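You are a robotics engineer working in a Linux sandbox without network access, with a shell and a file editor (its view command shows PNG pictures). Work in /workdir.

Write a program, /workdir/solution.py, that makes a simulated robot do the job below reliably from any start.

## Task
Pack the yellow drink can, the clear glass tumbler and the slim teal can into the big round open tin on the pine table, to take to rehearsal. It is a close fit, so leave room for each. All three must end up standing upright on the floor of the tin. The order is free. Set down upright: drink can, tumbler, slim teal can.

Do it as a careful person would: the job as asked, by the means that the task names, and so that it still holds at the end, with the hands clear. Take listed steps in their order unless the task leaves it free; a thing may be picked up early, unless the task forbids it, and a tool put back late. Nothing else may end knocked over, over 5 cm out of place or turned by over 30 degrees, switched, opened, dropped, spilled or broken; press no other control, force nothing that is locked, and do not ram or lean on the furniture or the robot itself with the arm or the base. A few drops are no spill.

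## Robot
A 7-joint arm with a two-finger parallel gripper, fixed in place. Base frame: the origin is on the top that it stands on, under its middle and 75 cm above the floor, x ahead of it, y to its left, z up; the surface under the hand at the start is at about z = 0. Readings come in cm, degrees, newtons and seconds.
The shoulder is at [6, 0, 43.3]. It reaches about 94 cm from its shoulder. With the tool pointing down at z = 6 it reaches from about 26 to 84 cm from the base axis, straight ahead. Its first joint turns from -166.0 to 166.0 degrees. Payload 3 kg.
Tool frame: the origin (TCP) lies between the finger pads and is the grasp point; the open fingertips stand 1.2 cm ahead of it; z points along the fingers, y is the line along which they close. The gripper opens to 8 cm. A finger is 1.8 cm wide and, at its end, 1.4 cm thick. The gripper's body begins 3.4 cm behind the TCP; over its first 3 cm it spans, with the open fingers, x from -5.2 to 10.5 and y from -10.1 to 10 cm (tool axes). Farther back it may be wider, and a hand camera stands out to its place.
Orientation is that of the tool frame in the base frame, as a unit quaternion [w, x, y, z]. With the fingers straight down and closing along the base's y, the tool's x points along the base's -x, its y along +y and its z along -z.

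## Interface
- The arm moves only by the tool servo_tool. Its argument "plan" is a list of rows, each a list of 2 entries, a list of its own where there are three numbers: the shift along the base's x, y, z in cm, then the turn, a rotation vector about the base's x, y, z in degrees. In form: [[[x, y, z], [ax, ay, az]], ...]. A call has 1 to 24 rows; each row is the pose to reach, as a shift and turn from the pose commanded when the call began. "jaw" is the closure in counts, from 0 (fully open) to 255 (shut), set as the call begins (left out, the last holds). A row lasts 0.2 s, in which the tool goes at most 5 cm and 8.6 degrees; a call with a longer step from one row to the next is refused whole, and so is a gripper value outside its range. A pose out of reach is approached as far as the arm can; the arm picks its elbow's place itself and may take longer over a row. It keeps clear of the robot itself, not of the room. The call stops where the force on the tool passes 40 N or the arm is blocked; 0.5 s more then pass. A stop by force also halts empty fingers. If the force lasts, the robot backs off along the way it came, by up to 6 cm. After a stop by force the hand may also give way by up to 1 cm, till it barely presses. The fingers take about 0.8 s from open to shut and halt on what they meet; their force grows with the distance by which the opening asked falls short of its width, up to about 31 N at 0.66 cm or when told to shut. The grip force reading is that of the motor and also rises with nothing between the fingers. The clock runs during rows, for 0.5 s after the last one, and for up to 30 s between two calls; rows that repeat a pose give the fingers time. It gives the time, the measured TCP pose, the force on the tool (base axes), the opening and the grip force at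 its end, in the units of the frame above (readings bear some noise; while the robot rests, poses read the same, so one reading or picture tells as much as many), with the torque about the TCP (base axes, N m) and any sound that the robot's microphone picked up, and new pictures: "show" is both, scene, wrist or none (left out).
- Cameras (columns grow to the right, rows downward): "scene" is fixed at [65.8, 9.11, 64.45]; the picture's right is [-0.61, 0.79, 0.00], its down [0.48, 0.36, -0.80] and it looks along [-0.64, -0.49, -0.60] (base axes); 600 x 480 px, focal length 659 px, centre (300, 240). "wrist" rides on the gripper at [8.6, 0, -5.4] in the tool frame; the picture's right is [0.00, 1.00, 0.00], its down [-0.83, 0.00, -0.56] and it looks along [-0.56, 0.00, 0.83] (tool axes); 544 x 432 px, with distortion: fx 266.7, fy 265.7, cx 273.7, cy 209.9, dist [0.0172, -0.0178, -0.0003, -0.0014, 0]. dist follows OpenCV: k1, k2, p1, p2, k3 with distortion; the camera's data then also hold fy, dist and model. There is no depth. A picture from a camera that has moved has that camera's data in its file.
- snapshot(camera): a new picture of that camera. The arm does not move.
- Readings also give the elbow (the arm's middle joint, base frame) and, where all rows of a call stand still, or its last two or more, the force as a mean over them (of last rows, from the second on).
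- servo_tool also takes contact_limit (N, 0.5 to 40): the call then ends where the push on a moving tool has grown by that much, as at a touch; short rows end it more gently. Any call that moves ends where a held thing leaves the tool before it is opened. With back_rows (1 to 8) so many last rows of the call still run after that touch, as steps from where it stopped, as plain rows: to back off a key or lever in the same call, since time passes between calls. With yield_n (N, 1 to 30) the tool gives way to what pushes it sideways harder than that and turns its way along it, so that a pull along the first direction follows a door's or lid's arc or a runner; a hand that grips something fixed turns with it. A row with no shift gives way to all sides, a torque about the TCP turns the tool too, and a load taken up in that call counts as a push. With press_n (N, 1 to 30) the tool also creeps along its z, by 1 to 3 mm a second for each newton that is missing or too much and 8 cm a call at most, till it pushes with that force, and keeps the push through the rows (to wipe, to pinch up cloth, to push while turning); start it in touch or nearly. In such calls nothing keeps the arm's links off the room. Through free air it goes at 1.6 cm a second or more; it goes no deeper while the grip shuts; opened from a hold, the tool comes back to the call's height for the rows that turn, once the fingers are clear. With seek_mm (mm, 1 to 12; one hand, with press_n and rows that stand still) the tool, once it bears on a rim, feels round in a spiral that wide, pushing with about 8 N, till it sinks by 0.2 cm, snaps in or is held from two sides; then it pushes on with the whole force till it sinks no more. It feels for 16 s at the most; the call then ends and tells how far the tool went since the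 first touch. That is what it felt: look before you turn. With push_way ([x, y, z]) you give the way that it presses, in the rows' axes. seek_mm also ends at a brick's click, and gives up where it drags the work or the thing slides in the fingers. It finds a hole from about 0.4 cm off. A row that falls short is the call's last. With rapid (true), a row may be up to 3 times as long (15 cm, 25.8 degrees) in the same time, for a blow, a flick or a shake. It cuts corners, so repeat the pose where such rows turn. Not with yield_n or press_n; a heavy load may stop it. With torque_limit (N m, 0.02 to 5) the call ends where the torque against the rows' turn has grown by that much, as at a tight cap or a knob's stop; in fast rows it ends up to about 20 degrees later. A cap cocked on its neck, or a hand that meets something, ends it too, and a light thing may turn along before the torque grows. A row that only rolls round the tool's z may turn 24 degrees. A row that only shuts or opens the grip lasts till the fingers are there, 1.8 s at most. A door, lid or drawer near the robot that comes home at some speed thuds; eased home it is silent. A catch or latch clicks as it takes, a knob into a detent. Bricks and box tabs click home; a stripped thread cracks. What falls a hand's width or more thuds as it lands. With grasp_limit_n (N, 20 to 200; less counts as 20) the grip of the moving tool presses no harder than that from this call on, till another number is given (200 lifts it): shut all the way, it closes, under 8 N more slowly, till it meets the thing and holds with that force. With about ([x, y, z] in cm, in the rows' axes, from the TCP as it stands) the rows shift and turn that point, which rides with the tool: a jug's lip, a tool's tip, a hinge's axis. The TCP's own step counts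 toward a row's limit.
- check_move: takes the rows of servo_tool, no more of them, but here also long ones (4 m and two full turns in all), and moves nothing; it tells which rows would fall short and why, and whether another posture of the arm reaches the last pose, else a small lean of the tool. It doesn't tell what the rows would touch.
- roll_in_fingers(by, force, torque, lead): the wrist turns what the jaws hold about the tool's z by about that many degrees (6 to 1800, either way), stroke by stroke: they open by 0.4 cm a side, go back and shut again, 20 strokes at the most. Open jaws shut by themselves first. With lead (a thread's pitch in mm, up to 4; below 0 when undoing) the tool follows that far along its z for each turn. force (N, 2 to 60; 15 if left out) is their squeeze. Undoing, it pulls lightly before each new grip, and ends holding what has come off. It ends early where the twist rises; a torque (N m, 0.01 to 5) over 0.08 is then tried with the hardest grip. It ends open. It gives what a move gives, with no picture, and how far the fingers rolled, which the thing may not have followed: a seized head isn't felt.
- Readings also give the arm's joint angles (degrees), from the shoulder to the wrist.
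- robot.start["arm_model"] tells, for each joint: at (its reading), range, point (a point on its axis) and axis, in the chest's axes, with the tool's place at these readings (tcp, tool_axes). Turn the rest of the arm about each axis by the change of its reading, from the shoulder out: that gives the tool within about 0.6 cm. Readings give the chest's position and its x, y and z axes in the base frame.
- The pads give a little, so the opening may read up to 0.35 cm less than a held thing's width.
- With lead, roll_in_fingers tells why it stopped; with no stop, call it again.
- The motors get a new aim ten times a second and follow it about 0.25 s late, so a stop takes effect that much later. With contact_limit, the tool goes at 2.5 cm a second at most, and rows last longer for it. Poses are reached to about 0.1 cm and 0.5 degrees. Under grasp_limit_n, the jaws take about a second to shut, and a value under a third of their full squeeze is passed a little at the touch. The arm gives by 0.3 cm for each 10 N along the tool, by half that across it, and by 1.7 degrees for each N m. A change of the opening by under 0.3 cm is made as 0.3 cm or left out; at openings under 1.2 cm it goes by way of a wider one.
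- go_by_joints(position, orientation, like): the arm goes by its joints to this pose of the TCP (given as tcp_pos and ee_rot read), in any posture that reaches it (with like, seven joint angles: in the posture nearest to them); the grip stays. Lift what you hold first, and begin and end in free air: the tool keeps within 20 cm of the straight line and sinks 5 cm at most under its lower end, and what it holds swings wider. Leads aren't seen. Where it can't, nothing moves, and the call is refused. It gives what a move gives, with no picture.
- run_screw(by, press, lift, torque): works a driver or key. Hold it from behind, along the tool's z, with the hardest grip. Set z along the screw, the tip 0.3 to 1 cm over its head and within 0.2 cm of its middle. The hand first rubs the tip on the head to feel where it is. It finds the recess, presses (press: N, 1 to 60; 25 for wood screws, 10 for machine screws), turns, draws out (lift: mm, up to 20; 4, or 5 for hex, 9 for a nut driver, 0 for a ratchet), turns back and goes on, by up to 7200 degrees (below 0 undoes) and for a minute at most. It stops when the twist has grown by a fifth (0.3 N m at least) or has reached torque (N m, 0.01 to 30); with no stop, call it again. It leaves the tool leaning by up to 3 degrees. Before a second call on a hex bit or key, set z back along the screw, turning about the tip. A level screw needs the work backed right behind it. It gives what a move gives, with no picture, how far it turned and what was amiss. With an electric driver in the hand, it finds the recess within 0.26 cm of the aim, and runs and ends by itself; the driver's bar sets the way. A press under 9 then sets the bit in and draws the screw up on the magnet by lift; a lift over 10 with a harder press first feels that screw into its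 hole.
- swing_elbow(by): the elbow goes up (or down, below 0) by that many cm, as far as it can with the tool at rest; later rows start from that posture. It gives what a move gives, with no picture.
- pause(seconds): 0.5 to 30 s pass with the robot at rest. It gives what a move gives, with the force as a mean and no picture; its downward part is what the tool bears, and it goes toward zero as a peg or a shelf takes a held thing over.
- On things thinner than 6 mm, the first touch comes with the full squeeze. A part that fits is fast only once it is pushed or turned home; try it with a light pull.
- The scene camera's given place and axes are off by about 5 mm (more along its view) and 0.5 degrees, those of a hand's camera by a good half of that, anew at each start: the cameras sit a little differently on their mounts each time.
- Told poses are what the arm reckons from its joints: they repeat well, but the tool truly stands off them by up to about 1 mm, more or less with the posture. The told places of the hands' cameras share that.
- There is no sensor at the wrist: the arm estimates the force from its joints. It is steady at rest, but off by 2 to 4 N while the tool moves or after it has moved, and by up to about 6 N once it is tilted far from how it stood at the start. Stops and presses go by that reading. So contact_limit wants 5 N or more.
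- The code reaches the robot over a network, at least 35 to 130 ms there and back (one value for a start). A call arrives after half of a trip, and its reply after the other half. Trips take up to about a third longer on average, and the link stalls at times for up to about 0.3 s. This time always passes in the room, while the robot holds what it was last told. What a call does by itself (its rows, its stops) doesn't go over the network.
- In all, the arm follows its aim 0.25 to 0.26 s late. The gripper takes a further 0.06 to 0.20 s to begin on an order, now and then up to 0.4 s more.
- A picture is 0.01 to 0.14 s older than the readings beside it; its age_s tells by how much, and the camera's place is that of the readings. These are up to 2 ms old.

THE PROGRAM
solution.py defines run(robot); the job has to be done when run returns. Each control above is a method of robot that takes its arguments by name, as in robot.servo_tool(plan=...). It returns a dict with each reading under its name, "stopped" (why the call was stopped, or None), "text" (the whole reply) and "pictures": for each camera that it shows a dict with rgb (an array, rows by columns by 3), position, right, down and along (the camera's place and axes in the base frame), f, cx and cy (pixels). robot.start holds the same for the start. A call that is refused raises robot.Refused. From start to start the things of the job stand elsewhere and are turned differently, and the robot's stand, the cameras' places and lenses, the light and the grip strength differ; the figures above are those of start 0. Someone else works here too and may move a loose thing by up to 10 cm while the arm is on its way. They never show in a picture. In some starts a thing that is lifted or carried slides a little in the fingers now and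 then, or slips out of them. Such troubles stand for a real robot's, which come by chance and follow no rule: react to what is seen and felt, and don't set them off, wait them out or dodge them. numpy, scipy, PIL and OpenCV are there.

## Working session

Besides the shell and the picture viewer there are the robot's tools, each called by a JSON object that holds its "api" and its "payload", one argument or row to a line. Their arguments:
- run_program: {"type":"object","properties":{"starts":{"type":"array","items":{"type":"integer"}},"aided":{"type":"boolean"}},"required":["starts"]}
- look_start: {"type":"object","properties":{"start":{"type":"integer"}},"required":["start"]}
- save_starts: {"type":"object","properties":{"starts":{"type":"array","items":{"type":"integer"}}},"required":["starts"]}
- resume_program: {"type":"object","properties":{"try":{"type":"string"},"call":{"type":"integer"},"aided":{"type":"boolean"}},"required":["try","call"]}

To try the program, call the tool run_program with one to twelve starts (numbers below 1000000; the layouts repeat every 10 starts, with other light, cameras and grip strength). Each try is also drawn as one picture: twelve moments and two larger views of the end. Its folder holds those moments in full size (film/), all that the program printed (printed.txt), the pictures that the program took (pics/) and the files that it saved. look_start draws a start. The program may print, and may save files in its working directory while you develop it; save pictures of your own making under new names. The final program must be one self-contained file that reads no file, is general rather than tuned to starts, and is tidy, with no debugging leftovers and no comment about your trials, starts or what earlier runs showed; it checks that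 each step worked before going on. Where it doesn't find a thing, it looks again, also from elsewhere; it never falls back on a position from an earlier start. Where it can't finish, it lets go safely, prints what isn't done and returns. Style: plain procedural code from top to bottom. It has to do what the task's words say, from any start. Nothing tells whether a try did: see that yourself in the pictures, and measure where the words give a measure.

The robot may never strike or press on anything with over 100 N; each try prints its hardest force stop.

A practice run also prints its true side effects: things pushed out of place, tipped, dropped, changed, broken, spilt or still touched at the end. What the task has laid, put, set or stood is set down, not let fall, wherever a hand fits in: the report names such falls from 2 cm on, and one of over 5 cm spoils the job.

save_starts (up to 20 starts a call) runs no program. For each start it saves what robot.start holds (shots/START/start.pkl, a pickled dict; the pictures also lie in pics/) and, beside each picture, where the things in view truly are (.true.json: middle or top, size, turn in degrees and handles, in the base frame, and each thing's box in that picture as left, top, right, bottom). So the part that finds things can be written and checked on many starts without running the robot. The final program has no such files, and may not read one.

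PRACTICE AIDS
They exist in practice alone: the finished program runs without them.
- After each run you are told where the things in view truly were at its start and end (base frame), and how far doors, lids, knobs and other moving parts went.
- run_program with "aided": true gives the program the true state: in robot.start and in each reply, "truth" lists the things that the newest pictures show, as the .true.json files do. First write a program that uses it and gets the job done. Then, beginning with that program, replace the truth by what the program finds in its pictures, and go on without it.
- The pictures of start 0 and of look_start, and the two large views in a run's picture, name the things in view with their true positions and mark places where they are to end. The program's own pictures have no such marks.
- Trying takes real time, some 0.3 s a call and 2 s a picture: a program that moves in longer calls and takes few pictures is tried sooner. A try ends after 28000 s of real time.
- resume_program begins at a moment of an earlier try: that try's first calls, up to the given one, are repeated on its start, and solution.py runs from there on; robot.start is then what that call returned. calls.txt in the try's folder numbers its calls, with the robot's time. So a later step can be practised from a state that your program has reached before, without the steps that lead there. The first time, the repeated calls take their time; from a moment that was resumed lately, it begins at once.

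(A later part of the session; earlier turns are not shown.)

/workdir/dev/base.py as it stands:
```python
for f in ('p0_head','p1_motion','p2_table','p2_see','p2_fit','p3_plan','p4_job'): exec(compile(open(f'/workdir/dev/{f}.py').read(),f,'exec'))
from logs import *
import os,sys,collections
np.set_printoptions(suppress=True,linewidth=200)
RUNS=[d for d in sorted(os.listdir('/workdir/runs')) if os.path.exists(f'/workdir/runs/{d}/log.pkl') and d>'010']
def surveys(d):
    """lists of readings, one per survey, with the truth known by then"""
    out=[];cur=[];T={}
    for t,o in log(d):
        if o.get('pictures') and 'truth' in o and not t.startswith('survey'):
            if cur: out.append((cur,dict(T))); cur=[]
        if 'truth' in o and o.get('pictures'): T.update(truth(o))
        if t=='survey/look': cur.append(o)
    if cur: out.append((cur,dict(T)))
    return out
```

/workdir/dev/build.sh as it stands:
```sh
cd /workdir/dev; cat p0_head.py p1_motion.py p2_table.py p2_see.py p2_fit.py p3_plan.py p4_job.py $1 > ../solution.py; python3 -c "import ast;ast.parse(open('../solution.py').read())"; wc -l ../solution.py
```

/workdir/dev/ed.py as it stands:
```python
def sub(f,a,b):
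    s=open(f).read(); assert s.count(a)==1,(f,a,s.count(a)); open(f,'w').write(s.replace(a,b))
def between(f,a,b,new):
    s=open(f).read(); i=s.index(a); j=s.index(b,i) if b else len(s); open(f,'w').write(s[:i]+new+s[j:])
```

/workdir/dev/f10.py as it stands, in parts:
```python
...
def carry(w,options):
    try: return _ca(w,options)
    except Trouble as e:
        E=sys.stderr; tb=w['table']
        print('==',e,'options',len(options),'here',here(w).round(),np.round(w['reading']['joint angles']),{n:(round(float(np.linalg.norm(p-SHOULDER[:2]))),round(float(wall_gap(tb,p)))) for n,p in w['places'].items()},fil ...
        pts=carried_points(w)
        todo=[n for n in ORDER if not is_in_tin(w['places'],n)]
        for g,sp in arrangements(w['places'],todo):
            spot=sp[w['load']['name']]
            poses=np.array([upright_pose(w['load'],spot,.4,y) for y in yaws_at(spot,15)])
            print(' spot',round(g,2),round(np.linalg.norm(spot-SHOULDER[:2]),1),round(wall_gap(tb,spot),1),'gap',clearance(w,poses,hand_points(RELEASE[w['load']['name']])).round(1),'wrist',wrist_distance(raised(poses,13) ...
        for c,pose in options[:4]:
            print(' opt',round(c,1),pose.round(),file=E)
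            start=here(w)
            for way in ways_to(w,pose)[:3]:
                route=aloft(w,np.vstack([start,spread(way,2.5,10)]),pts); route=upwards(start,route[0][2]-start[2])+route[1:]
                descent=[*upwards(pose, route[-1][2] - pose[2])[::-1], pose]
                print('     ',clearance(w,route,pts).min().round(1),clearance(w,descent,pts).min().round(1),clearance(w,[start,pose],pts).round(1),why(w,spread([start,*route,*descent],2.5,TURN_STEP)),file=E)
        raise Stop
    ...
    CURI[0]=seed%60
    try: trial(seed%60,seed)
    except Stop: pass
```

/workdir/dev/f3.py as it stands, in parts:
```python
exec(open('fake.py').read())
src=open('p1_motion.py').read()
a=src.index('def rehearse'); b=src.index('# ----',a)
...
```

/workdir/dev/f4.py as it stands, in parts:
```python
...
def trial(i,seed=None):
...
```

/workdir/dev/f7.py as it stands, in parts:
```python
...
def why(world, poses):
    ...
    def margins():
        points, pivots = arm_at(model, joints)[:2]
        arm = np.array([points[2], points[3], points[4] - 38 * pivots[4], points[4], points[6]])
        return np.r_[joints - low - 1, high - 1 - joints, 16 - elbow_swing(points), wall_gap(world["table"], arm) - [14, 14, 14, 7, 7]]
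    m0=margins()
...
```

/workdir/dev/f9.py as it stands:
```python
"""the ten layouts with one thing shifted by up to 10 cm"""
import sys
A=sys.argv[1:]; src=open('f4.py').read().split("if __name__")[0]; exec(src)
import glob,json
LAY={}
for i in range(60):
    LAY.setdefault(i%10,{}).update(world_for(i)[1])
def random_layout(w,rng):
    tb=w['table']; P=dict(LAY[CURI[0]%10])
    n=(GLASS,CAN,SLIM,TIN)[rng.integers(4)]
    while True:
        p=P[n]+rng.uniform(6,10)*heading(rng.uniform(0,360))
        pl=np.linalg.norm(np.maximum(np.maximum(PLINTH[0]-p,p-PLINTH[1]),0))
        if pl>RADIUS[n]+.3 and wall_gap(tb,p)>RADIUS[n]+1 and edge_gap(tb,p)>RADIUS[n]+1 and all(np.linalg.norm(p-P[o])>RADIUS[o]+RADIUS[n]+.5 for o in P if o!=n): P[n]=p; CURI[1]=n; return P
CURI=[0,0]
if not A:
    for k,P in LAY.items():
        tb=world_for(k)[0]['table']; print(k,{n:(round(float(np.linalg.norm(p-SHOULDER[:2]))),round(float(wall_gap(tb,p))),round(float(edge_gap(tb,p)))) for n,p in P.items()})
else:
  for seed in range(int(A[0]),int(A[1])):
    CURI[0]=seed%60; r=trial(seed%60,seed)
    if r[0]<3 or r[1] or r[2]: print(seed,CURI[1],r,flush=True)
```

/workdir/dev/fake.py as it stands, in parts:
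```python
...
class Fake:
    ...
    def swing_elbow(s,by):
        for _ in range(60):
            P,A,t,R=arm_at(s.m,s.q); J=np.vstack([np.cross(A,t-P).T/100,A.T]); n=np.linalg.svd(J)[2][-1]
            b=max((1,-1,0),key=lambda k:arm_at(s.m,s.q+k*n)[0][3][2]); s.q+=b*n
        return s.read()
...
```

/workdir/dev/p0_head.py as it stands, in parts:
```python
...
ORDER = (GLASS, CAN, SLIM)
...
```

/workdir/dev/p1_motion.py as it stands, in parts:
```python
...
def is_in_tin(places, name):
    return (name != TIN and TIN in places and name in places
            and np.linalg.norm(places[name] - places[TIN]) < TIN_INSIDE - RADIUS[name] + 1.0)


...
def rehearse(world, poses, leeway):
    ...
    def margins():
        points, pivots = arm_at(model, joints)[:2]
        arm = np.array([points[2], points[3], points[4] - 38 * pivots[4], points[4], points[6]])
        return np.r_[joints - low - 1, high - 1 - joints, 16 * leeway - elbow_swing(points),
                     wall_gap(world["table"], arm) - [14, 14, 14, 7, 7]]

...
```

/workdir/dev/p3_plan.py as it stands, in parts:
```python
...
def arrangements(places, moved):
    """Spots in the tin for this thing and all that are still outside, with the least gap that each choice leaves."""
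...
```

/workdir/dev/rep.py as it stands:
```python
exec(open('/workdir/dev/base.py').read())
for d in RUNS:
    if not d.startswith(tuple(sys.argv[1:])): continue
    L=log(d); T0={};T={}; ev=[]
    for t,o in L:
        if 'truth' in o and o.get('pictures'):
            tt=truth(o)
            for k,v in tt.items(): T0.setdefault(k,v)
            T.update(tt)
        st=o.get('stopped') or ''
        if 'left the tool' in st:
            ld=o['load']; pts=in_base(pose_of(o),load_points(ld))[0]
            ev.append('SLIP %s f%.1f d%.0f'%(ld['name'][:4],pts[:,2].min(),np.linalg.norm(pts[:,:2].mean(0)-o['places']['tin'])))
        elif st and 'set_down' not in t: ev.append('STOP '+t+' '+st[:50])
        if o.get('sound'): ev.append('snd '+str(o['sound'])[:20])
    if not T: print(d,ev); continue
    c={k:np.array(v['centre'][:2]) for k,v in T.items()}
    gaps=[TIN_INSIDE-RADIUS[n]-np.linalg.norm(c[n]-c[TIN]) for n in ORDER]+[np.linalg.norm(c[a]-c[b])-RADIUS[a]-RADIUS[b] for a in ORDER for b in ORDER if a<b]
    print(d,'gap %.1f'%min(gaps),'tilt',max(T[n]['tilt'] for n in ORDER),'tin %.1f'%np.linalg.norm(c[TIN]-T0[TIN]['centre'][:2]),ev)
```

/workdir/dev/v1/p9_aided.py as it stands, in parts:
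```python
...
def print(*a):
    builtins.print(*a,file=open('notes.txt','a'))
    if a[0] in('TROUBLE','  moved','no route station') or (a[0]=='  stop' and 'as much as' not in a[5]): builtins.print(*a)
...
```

```bash
cd /workdir/dev; python3 - <<'E'
from ed import *
sub('f10.py',"""        todo=[n for n in ORDER if not is_in_tin(w['places'],n)]
        for g,sp in arrangements(w['places'],todo):""","""        for g,sp in arrangements(w['places'],w['load']['name'])[:2]:""")
sub('f10.py',"for c,pose in options[:4]:","for c,pose in options[:30:6]:")
sub('f10.py',"    try: trial(seed%60,seed)","    try: trial(seed%60,seed) if seed>=0 else trial(-seed)")
sub('f7.py',"16 - elbow","29 - elbow")
E
python3 f10.py -3 82 20 2>&1 | sed 's/np.float64//g' | cut -c1-220
```

```text
== no way to set the tumbler down options 55 here [30. 24.  7. 19. -0.  3.] [ 19.  31.  12. 149. -84.  10.  94.] {'drink can': (18, 31), 'slim can': (43, 33), 'tin': (51, 9)}
 spot 0.88 54.9 6.3 gap [-6.  -3.3 -0.7  0.   0.   0.3 -0.4 -0.6 -0.4  0.  -0.5 -0.6 -0.2 -2.1 -3.5 -4.5 -5.5 -5.8 -6.8 -8.3] wrist [51. 51. 51. 50. 49. 48. 47. 46. 45. 43. 42. 42. 41. 41. 42. 42. 43. 44. 46. 47.]
 spot 0.88 55.2 7.5 gap [-4.6 -1.8  0.   0.   0.   0.   0.3  0.6  0.9  1.1  0.6  0.6  0.9 -1.1 -2.5 -3.5 -4.4 -4.6 -5.8 -7.2] wrist [51. 51. 51. 51. 50. 49. 48. 46. 45. 44. 43. 42. 42. 42. 42. 43. 43. 45. 46. 47.]
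 opt 0.6 [ 58.  10.   7. -32.  -0.   3.]
      1.7 0.9 [2.3 0.9] ({17: ((11.7), (-5.2))}, 25, array([-14.,  43.,  22., 122., -43.,  26.,  74.]))
      1.7 0.9 [2.3 0.9] ({17: ((11.7), (-5.1))}, 29, array([-14.,  42.,  21., 122., -43.,  26.,  74.]))
      1.7 0.9 [2.3 0.9] ({17: ((11.7), (-5.2))}, 28, array([-14.,  43.,  22., 122., -43.,  26.,  74.]))
 opt 2.4 [ 57.  11.   7. -17.  -0.   3.]
      0.9 0.9 [2.3 0.9] ({17: ((11.7), (-5.1))}, 27, array([-15.,  42.,  22., 123., -47.,  25.,  63.]))
      0.9 0.9 [2.3 0.9] ({17: ((11.7), (-5.3))}, 28, array([-15.,  42.,  23., 123., -47.,  25.,  64.]))
      0.9 0.9 [2.3 0.9] ({17: ((11.7), (-5.2))}, 27, array([-15.,  42.,  22., 123., -47.,  25.,  63.]))
 opt 3.1 [57. 14.  7. 47. -0.  3.]
      1.1 0.9 [2.3 0.9] ({17: ((11.7), (-4.6))}, 25, array([-13.,  43.,  24., 123., -54.,  23.,   8.]))
      1.1 0.9 [2.3 0.9] ({16: ((13.6), (-1.1)), 17: ((11.7), (-6.9))}, 28, array([-20.,  46.,  30., 122., -61.,  27.,  12.]))
      1.1 0.9 [2.3 0.9] ({16: ((13.6), (-0.1)), 17: ((11.7), (-5.7))}, 26, array([-16.,  44.,  27., 122., -58.,  25.,  10.]))
 opt 3.7 [ 61.  12.   7. -30.  -0.   3.]
      1.0 0.9 [2.3 0.9] ({17: ((11.7), (-5.1))}, 25, array([-12.,  46.,  22., 114., -40.,  30.,  71.]))
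      1.0 0.9 [2.3 0.9] ({17: ((11.7), (-5.3))}, 27, array([-13.,  46.,  23., 114., -41.,  30.,  72.]))
      1.0 0.9 [2.3 0.9] ({17: ((11.7), (-5.2))}, 29, array([-12.,  46.,  23., 114., -41.,  30.,  71.]))
 opt 4.2 [53. 12.  7. 15. -0.  3.]
      1.7 0.9 [2.3 0.9] ({17: ((11.7), (-4.2))}, 24, array([-15.,  39.,  22., 131., -57.,  20.,  43.]))
      1.7 0.9 [2.3 0.9] ({17: ((11.7), (-4.9))}, 29, array([-17.,  40.,  24., 131., -59.,  22.,  44.]))
      1.7 0.9 [2.3 0.9] ({17: ((11.7), (-4.3))}, 26, array([-15.,  39.,  22., 131., -57.,  21.,  43.]))
== no way to set the slim can down options 4 here [67. 50. 11. 60. -0.  0.] [ 24.  79.  36.  46. -40.  64.  -8.] {'tin': (47, 12), 'tumbler': (50, 9), 'drink can': (43, 15)}
 spot 1.0 48.5 15.8 gap [0.5 0.  0.  0.  0.  0.  0.6 0.6 0.6 0.6 0.7 1.6 0.5 0.  0.  0.  0.  0.  0.6 0.6] wrist [40. 40. 40. 40. 40. 40. 40. 40. 40. 40. 40. 40. 40. 40. 40. 40. 40. 40. 40. 40.]
 opt -4.6 [53. 13. 11. 81. -0.  0.]
      2.1 1.0 [21.  1.] ({17: ((13.1), (-2.6))}, 11, array([-29.,  37.,  37., 133., -55.,  26., -26.]))
      2.1 1.0 [21.  1.] ({17: ((13.1), (-2.6))}, 11, array([-28.,  37.,  37., 133., -55.,  26., -26.]))
      2.1 1.0 [21.  1.] ({17: ((13.1), (-2.7))}, 12, array([-29.,  37.,  37., 133., -56.,  27., -26.]))
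== no way to set the slim can down options 4 here [ 28. -49.  11. -46.  -0.   0.] [-44.  36. -19. 125.  29.  23. -40.] {'tin': (31, 15), 'mug': (75, 8), 'tumbler': (32, 13), 'drink can': (29, 19)}
 spot 1.0 35.7 12.7 gap [0.  0.  0.  0.6 0.6 0.6 0.6 0.7 1.6 0.4 0.  0.  0.  0.  0.  0.6 0.6 0.6 0.6 0.7] wrist [27. 27. 27. 27. 27. 27. 27. 27. 27. 27. 27. 27. 27. 27. 27. 27. 27. 27. 27. 27.]
 opt -4.7 [  1. -35.  11. -78.  -0.   0.]
      2.1 1.0 [11.3  1. ] ({}, 32, array([-62.,  23., -22., 154.,  63.,  10., -68.]))
      2.1 1.0 [11.3  1. ] ({}, 35, array([-60.,  23., -23., 154.,  64.,  10., -68.]))
      2.0 1.0 [11.3  1. ] ({}, 41, array([-61.,  23., -23., 154.,  64.,  10., -68.]))
```

```bash
cd /workdir/dev; python3 - <<'E'
from ed import *
sub('p1_motion.py','[14, 14, 14, 7, 7]','[12, 12, 12, 6, 6]')
E
grep -h "pick_up" ../runs/01[45]*/notes.txt | awk -F'w [0-9.]+ ' '{print $2}' | awk -F', ' '{print $3}' | sort -n | tr '\n' ' '; grep "pick_up" ../runs/015_start7[2-5]/notes.txt | cut -c1-200
cat > ../solution.py <<'E'
def run(robot):
    s = robot.start
    print(s["joint angles"], s["elbow"], s["tcp_pos"])
    r = robot.swing_elbow(by=10)
    print(r["joint angles"], r["elbow"], r["tcp_pos"], r["time"] - s["time"], r["text"][-200:])
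E
```

```text
-16.0 -14.0 -12.0 -12.0 -12.0 -12.0 -11.0 -11.0 -10.0 -8.0 -7.0 -4.0 -4.0 -2.0 -1.0 -1.0 -1.0 -1.0 -1.0 -1.0 -0.0 0.0 0.0 2.0 2.0 2.0 4.0 5.0 5.0 5.0 5.0 6.0 6.0 7.0 7.0 7.0 7.0 7.0 7.0 7.0 7.0 8.0 8.0 9.0 9.0 9.0 9.0 9.0 9.0 10.0 10.0 10.0 10.0 10.0 10.0 11.0 11.0 11.0 11.0 11.0 11.0 12.0 12.0 12.0 12.0 12.0 13.0 13.0 13.0 13.0 14.0 14.0 15.0 15.0 15.0 16.0 17.0 17.0 17.0 18.0 19.0 19.0 20.0 22.0 23.0 23.0 23.0 24.0 25.0 26.0 26.0 27.0 32.0 33.0 35.0 ../runs/015_start72/notes.txt:pick_up ['tumbler'] call 33 t 45.5 cpu 0.1 [32.0, 23.4, 6.8, 25.9, 0.0, 3.3] w 0.49 [50.0, 30.0, -10.0, 156.0, -19.0, -5.0, 35.0]
../runs/015_start72/notes.txt:pick_up ['drink can'] call 53 t 76.6 cpu 0.1 [41.1, 35.4, 9.1, 65.3, 0.1, -0.3] w 6.53 [36.0, 33.0, 7.0, 133.0, -14.0, 14.0, -10.0]
../runs/015_start72/notes.txt:pick_up ['slim can'] call 73 t 107.9 cpu 0.1 [75.0, 44.8, 11.2, 203.0, 20.0, 0.1] w 5.27 [18.0, 74.0, 26.0, 58.0, -44.0, 36.0, -149.0]
../runs/015_start73/notes.txt:pick_up ['tumbler'] call 32 t 42.2 cpu 0.1 [34.4, 18.5, 6.8, 58.7, 0.1, -3.6] w 0.48 [24.0, 29.0, 6.0, 158.0, 0.0, -6.0, -29.0]
../runs/015_start73/notes.txt:pick_up ['drink can'] call 51 t 71.1 cpu 0.1 [22.0, 8.0, 16.2, 26.3, 46.1, 0.1] w 8.0 [22.0, 8.0, 4.0, 163.0, -1.0, 55.0, 1.0]
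../runs/015_start73/notes.txt:pick_up ['drink can'] call 85 t 114.8 cpu 0.1 [23.8, 1.9, 10.2, 25.8, 46.1, 0.2] w 6.53 [4.0, 22.0, 6.0, 160.0, -19.0, 45.0, 4.0]
../runs/015_start73/notes.txt:pick_up ['slim can'] call 105 t 145.3 cpu 0.1 [39.5, 27.7, 11.0, 59.8, 0.0, -0.0] w 5.26 [22.0, 26.0, 12.0, 145.0, -29.0, 10.0, 1.0]
../runs/015_start74/notes.txt:pick_up ['tumbler'] call 32 t 43.5 cpu 0.1 [57.4, 57.0, 6.8, 210.7, -0.0, 3.4] w 0.49 [29.0, 77.0, 32.0, 56.0, -35.0, 54.0, -151.0]
../runs/015_start74/notes.txt:pick_up ['drink can'] call 53 t 76.3 cpu 0.1 [46.9, 54.2, 9.2, 73.0, 0.1, 0.1] w 6.57 [42.0, 53.0, 12.0, 92.0, -16.0, 37.0, -11.0]
../runs/015_start74/notes.txt:pick_up ['slim can'] call 74 t 110.3 cpu 0.1 [70.4, 45.1, 11.1, 185.0, 10.0, -0.1] w 5.24 [22.0, 69.0, 22.0, 63.0, -35.0, 46.0, -132.0]
../runs/015_start75/notes.txt:pick_up ['tumbler'] call 32 t 42.0 cpu 0.1 [44.3, 56.0, 6.8, 72.3, 0.1, 3.5] w 0.39 [54.0, 55.0, 2.0, 91.0, -10.0, 33.0, -9.0]
../runs/015_start75/notes.txt:pick_up ['drink can'] call 53 t 74.8 cpu 0.1 [25.1, 35.7, 9.1, 81.6, 0.2, 0.1] w 6.54 [72.0, 27.0, -4.0, 149.0, 27.0, 4.0, -40.0]
../runs/015_start75/notes.txt:pick_up ['slim can'] call 74 t 107.0 cpu 0.1 [70.3, 56.0, 11.4, 211.5, 28.3, -0.2] w 5.26 [42.0, 76.0, -1.0, 52.0, -10.0, 24.0, -162.0]
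```

{"api": "resume_program", "payload": {
  "try": "015_start74",
  "call": 32
}}

```text
start 74: the program ran to its end; ended at 45 s after 1 calls; force stops 0; side effects: glass is still touched; picture: runs/025_start74/film.png
truly, at the start (base frame, cm): drink can middle [46.9, 54.0, 5.8], turned -17.0 degrees; cookie tin top [57.1, 30.9, 0.4], turned -166.0 degrees; tumbler middle [55.6, 60.1, 4.6], turned -138.0 degrees; slim can middle [70.4, 45.0, 6.7], turned -41.0 degrees; lid middle [19.8, -12.7, 0.9], turned -45.0 degrees; tin of toffees middle [57.1, 30.9, 3.8], turned -166.0 degrees
truly, at the end (base frame, cm): drink can middle [46.9, 54.0, 5.8], turned -17.0 degrees; cookie tin top [57.1, 30.9, 0.4], turned -166.0 degrees; tumbler middle [55.5, 60.0, 4.6], turned -137.0 degrees; slim can middle [70.4, 45.0, 6.7], turned -41.0 degrees; tin of toffees middle [57.1, 30.9, 3.8], turned -166.0 degrees; mug middle [92.5, 51.8, 4.8], turned -45.0 degrees
[29.4, 77.3, 32.1, 56.0, -35.2, 54.2, -151.3] [32.13, 19.69, 43.5] [57.34, 56.94, 6.82]
[40.3, 72.6, 11.9, 57.2, -10.4, 50.2, -160.2] [29.69, 22.42, 45.02] [57.36, 56.94, 6.83] 1.2999999999999972 0.4, 50.2, -160.2]
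elbow: [29.69, 22.42, 45.02]
out of reach, approached as far as the arm can: row 1
chest position: [0.01, 0.01, 43.3]
chest axes: [[1.0, 0.0, 0.0], [0.0, 1.0, 0.0], [0.0, 0.0, 1.0]]
```

```bash
cd /workdir/dev; sh build.sh spy.py; (python3 f9.py 220 400 > /tmp/f9b.txt 2>&1 &)
```

```text
1054 ../solution.py
```

{"api": "run_program", "payload": {
  "starts": [68,228,353,358,266,324,250,77,79,80,81,82],
  "aided": true
}}

```text
start 68: the program ran to its end; ended at 255 s after 183 calls; force stops 0; side effects: none; picture: runs/026_start68/film.png
truly, at the start (base frame, cm): drink can middle [41.7, 50.4, 5.8], turned -162.0 degrees; cookie tin top [42.5, 13.9, 0.4], turned 74.0 degrees; tumbler middle [48.0, 35.6, 4.6], turned 127.0 degrees; slim can middle [55.1, 28.7, 6.7], turned -45.0 degrees; lid middle [19.8, -12.7, 0.9], turned -45.0 degrees; tin of toffees middle [42.5, 13.9, 3.8], turned 74.0 degrees
truly, at the end (base frame, cm): drink can middle [45.8, 11.0, 6.2], turned 84.0 degrees; cookie tin top [42.5, 13.9, 0.4], turned 74.0 degrees; tumbler middle [38.7, 14.7, 5.0], turned 72.0 degrees; slim can middle [45.3, 18.0, 7.1], turned -41.0 degrees; tin of toffees middle [42.5, 13.9, 3.8], turned 74.0 degrees
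Trying again: the tumbler is no longer where it was
Trying again: the slim can slipped out

start 228: the program ran to its end; ended at 205 s after 145 calls; force stops 0; side effects: none; picture: runs/026_start228/film.png
truly, at the start (base frame, cm): drink can middle [41.7, 50.4, 5.8], turned -162.0 degrees; cookie tin top [42.5, 13.9, 0.4], turned 74.0 degrees; tumbler middle [48.0, 35.6, 4.6], turned 127.0 degrees; slim can middle [55.1, 28.7, 6.7], turned -45.0 degrees; lid middle [19.8, -12.7, 0.9], turned -45.0 degrees; tin of toffees middle [42.5, 13.9, 3.8], turned 74.0 degrees
truly, at the end (base frame, cm): drink can middle [46.0, 11.1, 6.2], turned 84.0 degrees; cookie tin top [42.5, 13.9, 0.4], turned 74.0 degrees; tumbler middle [38.8, 14.7, 5.0], turned 69.0 degrees; slim can middle [45.5, 17.9, 7.1], turned -36.0 degrees; tin of toffees middle [42.5, 13.9, 3.8], turned 74.0 degrees
Trying again: the tumbler is no longer where it was

start 353: the program ran to its end; ended at 169 s after 115 calls; force stops 0; side effects: none; picture: runs/026_start353/film.png
truly, at the start (base frame, cm): drink can middle [22.1, 8.1, 5.8], turned 30.0 degrees; cookie tin top [56.1, 11.0, 0.4], turned 25.0 degrees; tumbler middle [31.3, 20.4, 4.6], turned 45.0 degrees; slim can middle [39.5, 27.6, 6.7], turned 47.0 degrees; lid middle [23.3, -16.3, 0.9], turned -45.0 degrees; tin of toffees middle [56.1, 11.0, 3.8], turned 25.0 degrees
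truly, at the end (base frame, cm): drink can middle [51.8, 11.2, 6.2], turned 172.0 degrees; tumbler middle [59.4, 9.2, 5.0], turned -77.0 degrees; slim can middle [56.5, 16.1, 7.1], turned 70.0 degrees; tin of toffees middle [56.1, 11.0, 3.8], turned 25.0 degrees

start 358: the program ran to its end; ended at 209 s after 153 calls; force stops 0; side effects: none; picture: runs/026_start358/film.png
truly, at the start (base frame, cm): drink can middle [41.7, 50.4, 5.8], turned -162.0 degrees; cookie tin top [42.5, 13.9, 0.4], turned 74.0 degrees; tumbler middle [48.0, 35.6, 4.6], turned 127.0 degrees; slim can middle [55.1, 28.7, 6.7], turned -45.0 degrees; lid middle [19.8, -12.7, 0.9], turned -45.0 degrees; tin of toffees middle [42.5, 13.9, 3.8], turned 74.0 degrees
truly, at the end (base frame, cm): drink can middle [38.7, 17.0, 6.2], turned 89.0 degrees; tumbler middle [43.9, 10.6, 5.0], turned 64.0 degrees; slim can middle [45.5, 18.0, 7.1], turned -55.0 degrees; tin of toffees middle [42.5, 13.9, 3.8], turned 74.0 degrees
Trying again: the slim can slipped out

start 266: the program ran to its end; ended at 159 s after 112 calls; force stops 0; side effects: none; picture: runs/026_start266/film.png
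truly, at the start (base frame, cm): drink can middle [33.0, 29.6, 5.8], turned -45.0 degrees; tumbler middle [45.0, 49.3, 4.6], turned -45.0 degrees; slim can middle [80.3, 43.3, 6.7], turned 59.0 degrees; lid middle [16.3, -16.3, 0.9], turned -45.0 degrees; tin of toffees middle [48.9, 20.2, 3.8], turned -134.0 degrees
truly, at the end (base frame, cm): drink can middle [45.2, 23.1, 6.2], turned 27.0 degrees; tumbler middle [50.2, 16.7, 5.0], turned -77.0 degrees; slim can middle [52.0, 23.7, 7.1], turned -103.0 degrees; tin of toffees middle [48.9, 20.2, 3.8], turned -134.0 degrees

start 324: the program ran to its end; ended at 309 s after 225 calls; force stops 0; side effects: none; picture: runs/026_start324/film.png
truly, at the start (base frame, cm): drink can middle [46.9, 54.0, 5.8], turned -17.0 degrees; cookie tin top [57.1, 30.9, 0.4], turned -166.0 degrees; tumbler middle [55.6, 60.1, 4.6], turned -138.0 degrees; slim can middle [70.4, 45.0, 6.7], turned -41.0 degrees; lid middle [19.8, -12.7, 0.9], turned -45.0 degrees
truly, at the end (base frame, cm): drink can middle [52.6, 29.2, 6.2], turned -95.0 degrees; tumbler middle [60.8, 30.4, 5.0], turned 61.0 degrees; slim can middle [55.2, 35.8, 7.1], turned 5.0 degrees
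Trying again: the drink can is no longer where it was
Trying again: the drink can slipped out
Trying again: the drink can slipped out

start 250: the program ran to its end; ended at 221 s after 145 calls; force stops 0; side effects: none; picture: runs/026_start250/film.png
truly, at the start (base frame, cm): drink can middle [13.9, -17.2, 5.8], turned -47.0 degrees; cookie tin top [6.4, -34.9, 0.4], turned 161.0 degrees; tumbler middle [37.5, -33.4, 4.6], turned -43.0 degrees; slim can middle [28.1, -49.4, 6.7], turned 50.0 degrees
truly, at the end (base frame, cm): drink can middle [10.8, -34.9, 6.2], turned 27.0 degrees; tumbler middle [3.0, -33.0, 5.0], turned -30.0 degrees; slim can middle [6.0, -39.9, 7.1], turned -3.0 degrees; tin of toffees middle [6.4, -34.9, 3.8], turned 161.0 degrees
Trying again: the tumbler is no longer where it was

start 77: the program ran to its end; ended at 254 s after 193 calls; force stops 0; side effects: none; picture: runs/026_start77/film.png
truly, at the start (base frame, cm): drink can middle [21.4, 32.5, 5.8], turned -140.0 degrees; cookie tin top [45.9, 27.9, 0.4], turned 113.0 degrees; tumbler middle [40.4, 50.1, 4.6], turned 126.0 degrees; slim can middle [64.2, 43.0, 6.7], turned -45.0 degrees; tin of toffees middle [45.9, 27.9, 3.8], turned 113.0 degrees; lid middle [19.8, -12.7, 0.9], turned -45.0 degrees
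truly, at the end (base frame, cm): drink can middle [42.5, 24.8, 6.2], turned 174.0 degrees; tumbler middle [49.6, 28.9, 5.0], turned 105.0 degrees; slim can middle [42.8, 31.9, 7.1], turned 20.0 degrees; tin of toffees middle [45.9, 27.9, 3.8], turned 113.0 degrees
Trying again: the drink can slipped out
Trying again: the drink can slipped out

start 79: the program ran to its end; ended at 207 s after 145 calls; force stops 0; side effects: none; picture: runs/026_start79/film.png
truly, at the start (base frame, cm): drink can middle [5.4, -16.5, 5.8], turned -27.0 degrees; cookie tin top [11.9, -39.2, 0.4], turned -25.0 degrees; tumbler middle [31.7, -31.9, 4.6], turned 140.0 degrees; slim can middle [41.3, -41.0, 6.7], turned -130.0 degrees
truly, at the end (base frame, cm): drink can middle [15.1, -36.3, 6.2], turned 85.0 degrees; cookie tin top [11.9, -39.2, 0.4], turned -25.0 degrees; tumbler middle [8.3, -40.1, 5.0], turned 123.0 degrees; slim can middle [15.1, -43.2, 7.1], turned -158.0 degrees; tin of toffees middle [11.9, -39.2, 3.8], turned -25.0 degrees
Trying again: the tumbler is no longer where it was

start 80: the program ran to its end; ended at 157 s after 112 calls; force stops 0; side effects: none; picture: runs/026_start80/film.png
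truly, at the start (base frame, cm): drink can middle [13.9, -17.2, 5.8], turned -47.0 degrees; cookie tin top [6.4, -34.9, 0.4], turned 161.0 degrees; tumbler middle [37.5, -33.4, 4.6], turned -43.0 degrees; slim can middle [28.2, -49.4, 6.7], turned 50.0 degrees; tin of toffees middle [6.4, -34.9, 3.8], turned 161.0 degrees; lid middle [-12.7, -19.8, 0.9], turned -135.0 degrees; mug middle [30.1, -70.8, 4.8], turned -135.0 degrees
truly, at the end (base frame, cm): drink can middle [10.8, -34.9, 6.2], turned 26.0 degrees; cookie tin top [6.4, -34.9, 0.4], turned 161.0 degrees; tumbler middle [3.0, -33.0, 5.0], turned -52.0 degrees; slim can middle [5.8, -40.1, 7.1], turned -4.0 degrees; tin of toffees middle [6.4, -34.9, 3.8], turned 161.0 degrees

start 81: the program ran to its end; ended at 216 s after 146 calls; force stops 0; side effects: none; picture: runs/026_start81/film.png
truly, at the start (base frame, cm): drink can middle [53.7, 38.2, 5.8], turned -130.0 degrees; cookie tin top [43.1, 22.2, 0.4], turned 143.0 degrees; tumbler middle [41.2, 49.3, 4.6], turned 47.0 degrees; slim can middle [76.2, 43.7, 6.7], turned 47.0 degrees; tin of toffees middle [43.1, 22.2, 3.8], turned 143.0 degrees; lid middle [19.8, -12.7, 0.9], turned -45.0 degrees
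truly, at the end (base frame, cm): drink can middle [38.6, 23.7, 6.2], turned 152.0 degrees; tumbler middle [45.7, 19.4, 5.0], turned 27.0 degrees; slim can middle [45.0, 26.8, 7.1], turned -91.0 degrees; tin of toffees middle [43.1, 22.2, 3.8], turned 143.0 degrees
Trying again: the tumbler is no longer where it was

start 82: the program ran to its end; ended at 171 s after 111 calls; force stops 0; side effects: none; picture: runs/026_start82/film.png
truly, at the start (base frame, cm): drink can middle [41.1, 35.4, 5.8], turned -68.0 degrees; cookie tin top [52.4, 8.3, 0.4], turned -14.0 degrees; tumbler middle [33.7, 20.2, 4.6], turned -143.0 degrees; slim can middle [74.9, 44.7, 6.7], turned -138.0 degrees; tin of toffees middle [52.4, 8.3, 3.8], turned -14.0 degrees
truly, at the end (base frame, cm): drink can middle [53.2, 12.8, 6.2], turned -53.0 degrees; tumbler middle [53.7, 4.8, 5.0], turned 165.0 degrees; slim can middle [47.3, 9.0, 7.1], turned 25.0 degrees; tin of toffees middle [52.4, 8.3, 3.8], turned -14.0 degrees
```

```bash
cd /workdir/dev; python3 rep.py 026; cat /tmp/f9b.txt
```

```text
026_start228 gap 0.8 tilt 0 tin 0.0 []
026_start250 gap 0.8 tilt 0 tin 0.0 []
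026_start266 gap 0.6 tilt 0 tin 0.0 []
026_start324 gap 0.6 tilt 0 tin 0.0 ['SLIP drin f3.9 d20', 'SLIP drin f4.0 d18']
026_start353 gap 0.6 tilt 0 tin 0.0 []
026_start358 gap 0.5 tilt 0 tin 0.0 ['SLIP slim f8.6 d18']
026_start68 gap 0.8 tilt 0 tin 0.0 ['SLIP slim f9.0 d17']
026_start77 gap 0.8 tilt 0 tin 0.0 ['SLIP drin f7.1 d21', 'SLIP drin f8.6 d18']
026_start79 gap 0.5 tilt 0 tin 0.0 []
026_start80 gap 0.8 tilt 0 tin 0.0 []
026_start81 gap 0.7 tilt 0 tin 0.0 []
026_start82 gap 0.8 tilt 0 tin 0.0 []
236 slim can (2, [], ['no way to take the slim can', 'no way to take the slim can', 'no way to take the slim can'], 'h7.5 tu y16 l-0 h8.2 dr y110 l-0', '5.8s', {'drink can': (40, 36), 'tumbler': (63, 42), 'slim can': (90, 6), 'tin': (47, 18)})
281 slim can (2, [], ['no way to take the slim can', 'no way to take the slim can', 'no way to take the slim can'], 'h7.6 tu y15 l-0 h8.9 dr y65 l-0', '6.0s', {'drink can': (61, 25), 'tumbler': (61, 42), 'slim can': (89, 18), 'tin': (43, 22)})
```

{"api": "run_program", "payload": {
  "starts": [83,84,85,86,87,88,89,90,91,92,93,94],
  "aided": true
}}

```text
start 83: the program ran to its end; ended at 158 s after 112 calls; force stops 0; side effects: none; picture: runs/027_start83/film.png
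truly, at the start (base frame, cm): drink can middle [22.1, 8.1, 5.8], turned 30.0 degrees; cookie tin top [56.1, 11.0, 0.4], turned 25.0 degrees; tumbler middle [31.3, 20.4, 4.6], turned 45.0 degrees; slim can middle [39.5, 27.6, 6.7], turned 47.0 degrees; tin of toffees middle [56.1, 11.0, 3.8], turned 25.0 degrees
truly, at the end (base frame, cm): drink can middle [58.4, 14.8, 6.2], turned 70.0 degrees; cookie tin top [56.1, 11.0, 0.4], turned 25.0 degrees; tumbler middle [55.8, 7.2, 5.0], turned 10.0 degrees; slim can middle [51.2, 13.3, 7.1], turned -36.0 degrees; tin of toffees middle [56.1, 11.0, 3.8], turned 25.0 degrees

start 84: the program ran to its end; ended at 222 s after 148 calls; force stops 0; side effects: none; picture: runs/027_start84/film.png
truly, at the start (base frame, cm): drink can middle [46.9, 54.0, 5.8], turned -17.0 degrees; cookie tin top [57.1, 30.9, 0.4], turned -165.0 degrees; tumbler middle [55.6, 60.1, 4.6], turned -138.0 degrees; slim can middle [70.4, 45.0, 6.7], turned -41.0 degrees
truly, at the end (base frame, cm): drink can middle [52.7, 29.3, 6.2], turned -68.0 degrees; tumbler middle [60.9, 30.4, 5.0], turned -160.0 degrees; slim can middle [55.6, 35.8, 7.1], turned 5.0 degrees
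Trying again: the tumbler is no longer where it was

start 85: the program ran to its end; ended at 209 s after 147 calls; force stops 0; side effects: none; picture: runs/027_start85/film.png
truly, at the start (base frame, cm): drink can middle [25.1, 35.4, 5.8], turned -33.0 degrees; cookie tin top [36.1, 7.7, 0.4], turned 98.0 degrees; tumbler middle [47.8, 54.8, 4.6], turned -132.0 degrees; slim can middle [70.3, 56.1, 6.7], turned -45.0 degrees
truly, at the end (base frame, cm): drink can middle [31.6, 7.4, 6.2], turned -100.0 degrees; cookie tin top [36.1, 7.7, 0.4], turned 98.0 degrees; tumbler middle [39.6, 5.9, 5.0], turned 157.0 degrees; slim can middle [36.1, 12.8, 7.1], turned 175.0 degrees; tin of toffees middle [36.1, 7.7, 3.8], turned 98.0 degrees
Trying again: the drink can is no longer where it was

start 86: the program ran to its end; ended at 356 s after 254 calls; force stops 0; side effects: glass tipped; tumbler was let fall 4 cm into its place; picture: runs/027_start86/film.png
truly, at the start (base frame, cm): drink can middle [32.9, 29.6, 5.8], turned -45.0 degrees; cookie tin top [48.9, 20.2, 0.4], turned -133.0 degrees; tumbler middle [45.0, 49.3, 4.6], turned -45.0 degrees; slim can middle [80.2, 43.4, 6.7], turned 59.0 degrees; tin of toffees middle [48.9, 20.2, 3.8], turned -133.0 degrees
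truly, at the end (base frame, cm): drink can middle [49.6, 15.6, 6.2], turned -18.0 degrees; cookie tin top [48.9, 20.2, 0.4], turned -133.0 degrees; tumbler middle [56.9, 38.8, 3.8], turned -113.0 degrees; slim can middle [53.8, 21.3, 7.1], turned -98.0 degrees; tin of toffees middle [48.9, 20.2, 3.8], turned -133.0 degrees
Trying again: the tumbler is no longer where it was
Trying again: the tumbler slipped out
Trying again: the drink can slipped out
Not done: the tumbler does not stand in the tin.

start 87: the program ran to its end; ended at 158 s after 111 calls; force stops 0; side effects: none; picture: runs/027_start87/film.png
truly, at the start (base frame, cm): drink can middle [21.3, 32.5, 5.8], turned -140.0 degrees; cookie tin top [45.9, 27.9, 0.4], turned 113.0 degrees; tumbler middle [40.4, 50.1, 4.6], turned 126.0 degrees; slim can middle [64.2, 43.0, 6.7], turned -45.0 degrees; tin of toffees middle [45.9, 27.9, 3.8], turned 113.0 degrees
truly, at the end (base frame, cm): drink can middle [43.4, 31.8, 6.2], turned -104.0 degrees; cookie tin top [45.9, 27.9, 0.4], turned 113.0 degrees; tumbler middle [45.9, 24.0, 5.0], turned 102.0 degrees; slim can middle [50.4, 30.2, 7.1], turned -77.0 degrees; tin of toffees middle [45.9, 27.9, 3.8], turned 113.0 degrees

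start 88: the program ran to its end; ended at 205 s after 152 calls; force stops 0; side effects: none; picture: runs/027_start88/film.png
truly, at the start (base frame, cm): drink can middle [41.7, 50.4, 5.8], turned -162.0 degrees; cookie tin top [42.5, 13.9, 0.4], turned 74.0 degrees; tumbler middle [48.0, 35.6, 4.6], turned 127.0 degrees; slim can middle [55.1, 28.7, 6.7], turned -45.0 degrees; tin of toffees middle [42.5, 13.9, 3.8], turned 74.0 degrees
truly, at the end (base frame, cm): drink can middle [38.8, 17.1, 6.2], turned 81.0 degrees; tumbler middle [43.9, 10.5, 5.0], turned 62.0 degrees; slim can middle [45.7, 17.9, 7.1], turned -55.0 degrees; tin of toffees middle [42.5, 13.9, 3.8], turned 74.0 degrees
Trying again: the slim can slipped out

start 89: the program ran to its end; ended at 209 s after 152 calls; force stops 0; side effects: none; picture: runs/027_start89/film.png
truly, at the start (base frame, cm): drink can middle [5.4, -16.5, 5.8], turned -27.0 degrees; cookie tin top [11.9, -39.2, 0.4], turned -25.0 degrees; tumbler middle [31.7, -31.9, 4.6], turned 140.0 degrees; slim can middle [41.3, -41.0, 6.7], turned -130.0 degrees
truly, at the end (base frame, cm): drink can middle [15.3, -36.4, 6.2], turned 100.0 degrees; cookie tin top [11.9, -39.2, 0.4], turned -25.0 degrees; tumbler middle [8.2, -39.9, 5.0], turned 105.0 degrees; slim can middle [14.9, -43.5, 7.1], turned -157.0 degrees; tin of toffees middle [11.9, -39.2, 3.8], turned -25.0 degrees
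Trying again: the slim can slipped out

start 90: the program ran to its end; ended at 204 s after 146 calls; force stops 0; side effects: none; picture: runs/027_start90/film.png
truly, at the start (base frame, cm): drink can middle [13.9, -17.2, 5.8], turned -47.0 degrees; cookie tin top [6.4, -34.9, 0.4], turned 161.0 degrees; tumbler middle [37.5, -33.4, 4.6], turned -43.0 degrees; slim can middle [28.2, -49.4, 6.7], turned 50.0 degrees; tin of toffees middle [6.4, -34.9, 3.8], turned 161.0 degrees; lid middle [-12.7, -19.8, 0.9], turned -135.0 degrees
truly, at the end (base frame, cm): drink can middle [11.0, -35.0, 6.2], turned 29.0 degrees; tumbler middle [3.0, -33.1, 5.0], turned -49.0 degrees; slim can middle [6.1, -40.0, 7.1], turned -4.0 degrees; tin of toffees middle [6.4, -34.9, 3.8], turned 161.0 degrees
Trying again: the drink can is no longer where it was

start 91: the program ran to its end; ended at 207 s after 144 calls; force stops 0; side effects: none; picture: runs/027_start91/film.png
truly, at the start (base frame, cm): drink can middle [53.7, 38.2, 5.8], turned -130.0 degrees; cookie tin top [43.1, 22.2, 0.4], turned 143.0 degrees; tumbler middle [41.2, 49.3, 4.6], turned 47.0 degrees; slim can middle [76.2, 43.7, 6.7], turned 47.0 degrees; tin of toffees middle [43.1, 22.2, 3.8], turned 143.0 degrees
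truly, at the end (base frame, cm): drink can middle [38.9, 23.7, 6.2], turned 152.0 degrees; tumbler middle [45.5, 19.3, 5.0], turned 18.0 degrees; slim can middle [45.0, 26.6, 7.1], turned -91.0 degrees; tin of toffees middle [43.1, 22.2, 3.8], turned 143.0 degrees
Trying again: the drink can is no longer where it was

start 92: the program ran to its end; ended at 206 s after 144 calls; force stops 0; side effects: none; picture: runs/027_start92/film.png
truly, at the start (base frame, cm): drink can middle [41.1, 35.4, 5.8], turned -68.0 degrees; cookie tin top [52.4, 8.3, 0.4], turned -14.0 degrees; tumbler middle [33.7, 20.2, 4.6], turned -143.0 degrees; slim can middle [74.9, 44.7, 6.7], turned -138.0 degrees; tin of toffees middle [52.4, 8.3, 3.8], turned -14.0 degrees
truly, at the end (base frame, cm): drink can middle [53.3, 12.7, 6.2], turned -62.0 degrees; tumbler middle [53.7, 4.6, 5.0], turned 155.0 degrees; slim can middle [47.3, 8.9, 7.1], turned 22.0 degrees; tin of toffees middle [52.4, 8.3, 3.8], turned -14.0 degrees
Trying again: the drink can is no longer where it was

start 93: the program ran to its end; ended at 163 s after 112 calls; force stops 0; side effects: none; picture: runs/027_start93/film.png
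truly, at the start (base frame, cm): drink can middle [22.1, 8.1, 5.8], turned 30.0 degrees; cookie tin top [56.1, 11.0, 0.4], turned 25.0 degrees; tumbler middle [31.3, 20.4, 4.6], turned 45.0 degrees; slim can middle [39.5, 27.6, 6.7], turned 47.0 degrees; tin of toffees middle [56.1, 11.0, 3.8], turned 25.0 degrees
truly, at the end (base frame, cm): drink can middle [58.2, 14.9, 6.2], turned 69.0 degrees; cookie tin top [56.1, 11.0, 0.4], turned 25.0 degrees; tumbler middle [56.0, 7.2, 5.0], turned -5.0 degrees; slim can middle [51.1, 13.1, 7.1], turned -37.0 degrees; tin of toffees middle [56.1, 11.0, 3.8], turned 25.0 degrees

start 94: the program ran to its end; ended at 161 s after 113 calls; force stops 0; side effects: none; picture: runs/027_start94/film.png
truly, at the start (base frame, cm): drink can middle [46.9, 54.0, 5.8], turned -17.0 degrees; cookie tin top [57.1, 30.9, 0.4], turned -165.0 degrees; tumbler middle [55.6, 60.1, 4.6], turned -138.0 degrees; slim can middle [70.4, 45.0, 6.7], turned -41.0 degrees; tin of toffees middle [57.1, 30.9, 3.8], turned -165.0 degrees
truly, at the end (base frame, cm): drink can middle [52.6, 29.2, 6.2], turned -68.0 degrees; tumbler middle [60.7, 30.3, 5.0], turned 90.0 degrees; slim can middle [55.5, 36.0, 7.1], turned 5.0 degrees
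```

```bash
cd /workdir/dev; python3 rep.py 027; cut -c1-200 ../runs/027_start86/notes.txt | head -24; cat /tmp/f9b.txt | cut -c1-250
```

```text
027_start83 gap 0.7 tilt 0 tin 0.0 []
027_start84 gap 0.8 tilt 0 tin 0.0 []
027_start85 gap 0.9 tilt 0 tin 0.0 []
027_start86 gap -15.4 tilt 87 tin 0.0 ['SLIP tumb f7.3 d20', 'SLIP drin f8.0 d17']
027_start87 gap 0.8 tilt 0 tin 0.0 []
027_start88 gap 0.6 tilt 0 tin 0.0 ['SLIP slim f7.6 d18']
027_start89 gap 0.7 tilt 0 tin 0.0 ['SLIP slim f4.3 d23']
027_start90 gap 0.8 tilt 0 tin 0.0 []
027_start91 gap 0.7 tilt 0 tin 0.0 []
027_start92 gap 0.9 tilt 0 tin 0.0 []
027_start93 gap 0.7 tilt 0 tin 0.0 []
027_start94 gap 0.6 tilt 0 tin 0.0 []
survey [] call 26 t 30.1 cpu 3.5 [29.7, 21.6, 37.0, 130.0, 36.1, 0.0] w 8.01 [50.0, -30.0, 9.0, 159.0, -33.0, 67.0, -54.0]
   places {'tin': [48.9, 20.3], 'drink can': [32.9, 29.6], 'slim can': [79.9, 43.5], 'tumbler': [45.0, 49.3], 'mug': [89.1, 51.1]} [] [ 0.04 -0.04 -0.02 -0.    0.03 -0.19] {}
pick_up ['tumbler'] call 30 t 44.5 cpu 0.1 [41.4, 50.5, 12.8, 72.0, -0.1, 3.5] w 4.0 [51.0, 39.0, 4.0, 111.0, -12.0, 29.0, -7.0]
Trying again: the tumbler is no longer where it was
let_go [] call 32 t 49.5 cpu 0.0 [41.5, 50.5, 21.0, 71.4, -0.2, 3.5] w 5.5 [50.0, 29.0, 6.0, 113.0, -10.0, 37.0, -9.0]
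survey [] call 58 t 80.0 cpu 3.1 [29.6, 21.6, 36.9, 130.1, 36.0, -0.4] w 8.01 [44.0, -30.0, 16.0, 159.0, -29.0, 65.0, -57.0]
   places {'tin': [48.9, 20.3], 'drink can': [32.9, 29.6], 'slim can': [79.9, 43.4], 'mug': [89.1, 51.0], 'tumbler': [50.2, 50.5]} [] [ 0.02 -0.11 -0.02 -0.08  0.04 -0.16] {}
pick_up ['tumbler'] call 64 t 97.9 cpu 0.1 [46.9, 51.9, 6.8, 68.9, -0.3, 3.4] w 0.48 [45.0, 53.0, 7.0, 96.0, -17.0, 31.0, -5.0]
    70 servo_tool pack/carry 101.6 [44.68, 42.77, 14.12] [-2.3, -1.5, 0.0] 0.0 stopped in row 8: the held thing left the tool; the commanded pose is now the measured one  
carry [] call 70 t 101.6 cpu 0.7 [44.7, 42.8, 14.1, 42.5, -0.2, 3.5] w 0.0 [45.0, 33.0, 3.0, 120.0, -11.0, 28.0, 15.0]
Trying again: the tumbler slipped out
let_go [] call 72 t 106.2 cpu 0.0 [44.6, 42.8, 21.0, 42.5, -0.1, 3.5] w 2.4 [44.0, 24.0, 4.0, 121.0, -9.0, 35.0, 13.0]
survey [] call 114 t 157.2 cpu 7.8 [28.3, 25.8, 34.0, -15.1, 14.9, 0.1] w 8.01 [30.0, -25.0, 14.0, 157.0, 22.0, 58.0, 44.0]
   places {'tin': [48.9, 20.3], 'drink can': [32.9, 29.6], 'slim can': [79.9, 43.4], 'mug': [89.0, 51.0]} [] [-0.05 -0.12 -0.03 -0.04  0.16 -0.22] {}
pick_up ['drink can'] call 120 t 174.4 cpu 0.1 [32.9, 29.7, 9.1, 67.4, 0.2, -0.1] w 6.56 [41.0, 27.0, 3.0, 150.0, -20.0, 3.0, -5.0]
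    126 servo_tool pack/carry 177.2 [33.87, 28.69, 17.12] [-2.1, -0.9, 0.7] 0.0 stopped in row 5: the held thing left the tool; the commanded pose is now the measured one  
carry [] call 126 t 177.2 cpu 0.5 [33.9, 28.7, 17.1, 73.5, 0.1, -0.1] w 0.0 [26.0, 11.0, 17.0, 155.0, -12.0, 15.0, -19.0]
Trying again: the drink can slipped out
let_go [] call 128 t 180.7 cpu 0.0 [33.8, 28.7, 21.0, 73.6, 0.1, -0.1] w 2.4 [24.0, 3.0, 21.0, 156.0, -2.0, 21.0, -26.0]
survey [] call 170 t 232.3 cpu 7.9 [28.3, 25.9, 34.0, -15.3, 15.0, -0.2] w 8.01 [13.0, -28.0, 31.0, 156.0, 30.0, 61.0, 37.0]
   places {'tin': [48.9, 20.3], 'drink can': [32.7, 29.5], 'slim can': [79.9, 43.4], 'mug': [89.0, 51.0]} [] [-0.04 -0.11 -0.03 -0.04  0.16 -0.2 ] {}
pick_up ['drink can'] call 176 t 249.8 cpu 0.1 [32.7, 29.6, 9.2, 67.8, 0.1, -0.2] w 6.51 [31.0, 28.0, 8.0, 149.0, -41.0, 5.0, 11.0]
carry [] call 182 t 254.4 cpu 0.5 [49.5, 15.8, 18.4, 99.7, -0.1, 0.1] w 6.51 [-16.0, 18.0, 32.0, 144.0, -24.0, 23.0, -63.0]
    186 servo_tool pack/set_down 262.8 [49.48, 15.7, 9.56] [-3.7, -0.6, -3.1] 6.51 stopped in row 11: the force on the tool changed by as much as was asked; the commanded po  
236 slim can (2, [], ['no way to take the slim can', 'no way to take the slim can', 'no way to take the slim can'], 'h7.5 tu y16 l-0 h8.2 dr y110 l-0', '5.8s', {'drink can': (40, 36), 'tumbler': (63, 42), 'slim can': (90, 6), 'tin': (47, 18)})
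281 slim can (2, [], ['no way to take the slim can', 'no way to take the slim can', 'no way to take the slim can'], 'h7.6 tu y15 l-0 h8.9 dr y65 l-0', '6.0s', {'drink can': (61, 25), 'tumbler': (61, 42), 'slim can': (89, 18), 'tin': (43, 22)})
319 tin (3, [], ['no way to set the slim can down'], 'h7.1 tu y108 l-0 h19.0 dr y50 l46 h0.5 sl y20 l-0 h6.8 sl y5 l-0', '10.1s', {'drink can': (17, 29), 'tumbler': (41, 36), 'slim can': (54, 37), 'tin': (30, 22)})
346 slim can (2, [], ['no way to take the slim can', 'no way to take the slim can', 'no way to take the slim can'], 'h7.5 tu y16 l-0 h7.2 dr y110 l-0', '5.7s', {'drink can': (40, 34), 'tumbler': (63, 39), 'slim can': (94, 8), 'tin': (47, 16)})
351 slim can (2, [], ['no way to take the slim can', 'no way to take the slim can', 'no way to take the slim can'], 'h7.6 tu y15 l-0 h8.9 dr y65 l-0', '9.8s', {'drink can': (61, 26), 'tumbler': (61, 42), 'slim can': (90, 15), 'tin': (43, 22)})
361 slim can (2, [], ['no way to take the slim can', 'no way to take the slim can', 'no way to take the slim can'], 'h7.6 tu y15 l-0 h8.4 dr y65 l-0', '5.9s', {'drink can': (61, 26), 'tumbler': (61, 43), 'slim can': (89, 18), 'tin': (43, 22)})
396 slim can (2, [], ['no way to take the slim can', 'no way to take the slim can', 'no way to take the slim can'], 'h7.5 tu y16 l-0 h7.2 dr y110 l-0', '5.5s', {'drink can': (40, 34), 'tumbler': (63, 39), 'slim can': (85, 4), 'tin': (47, 16)})
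```

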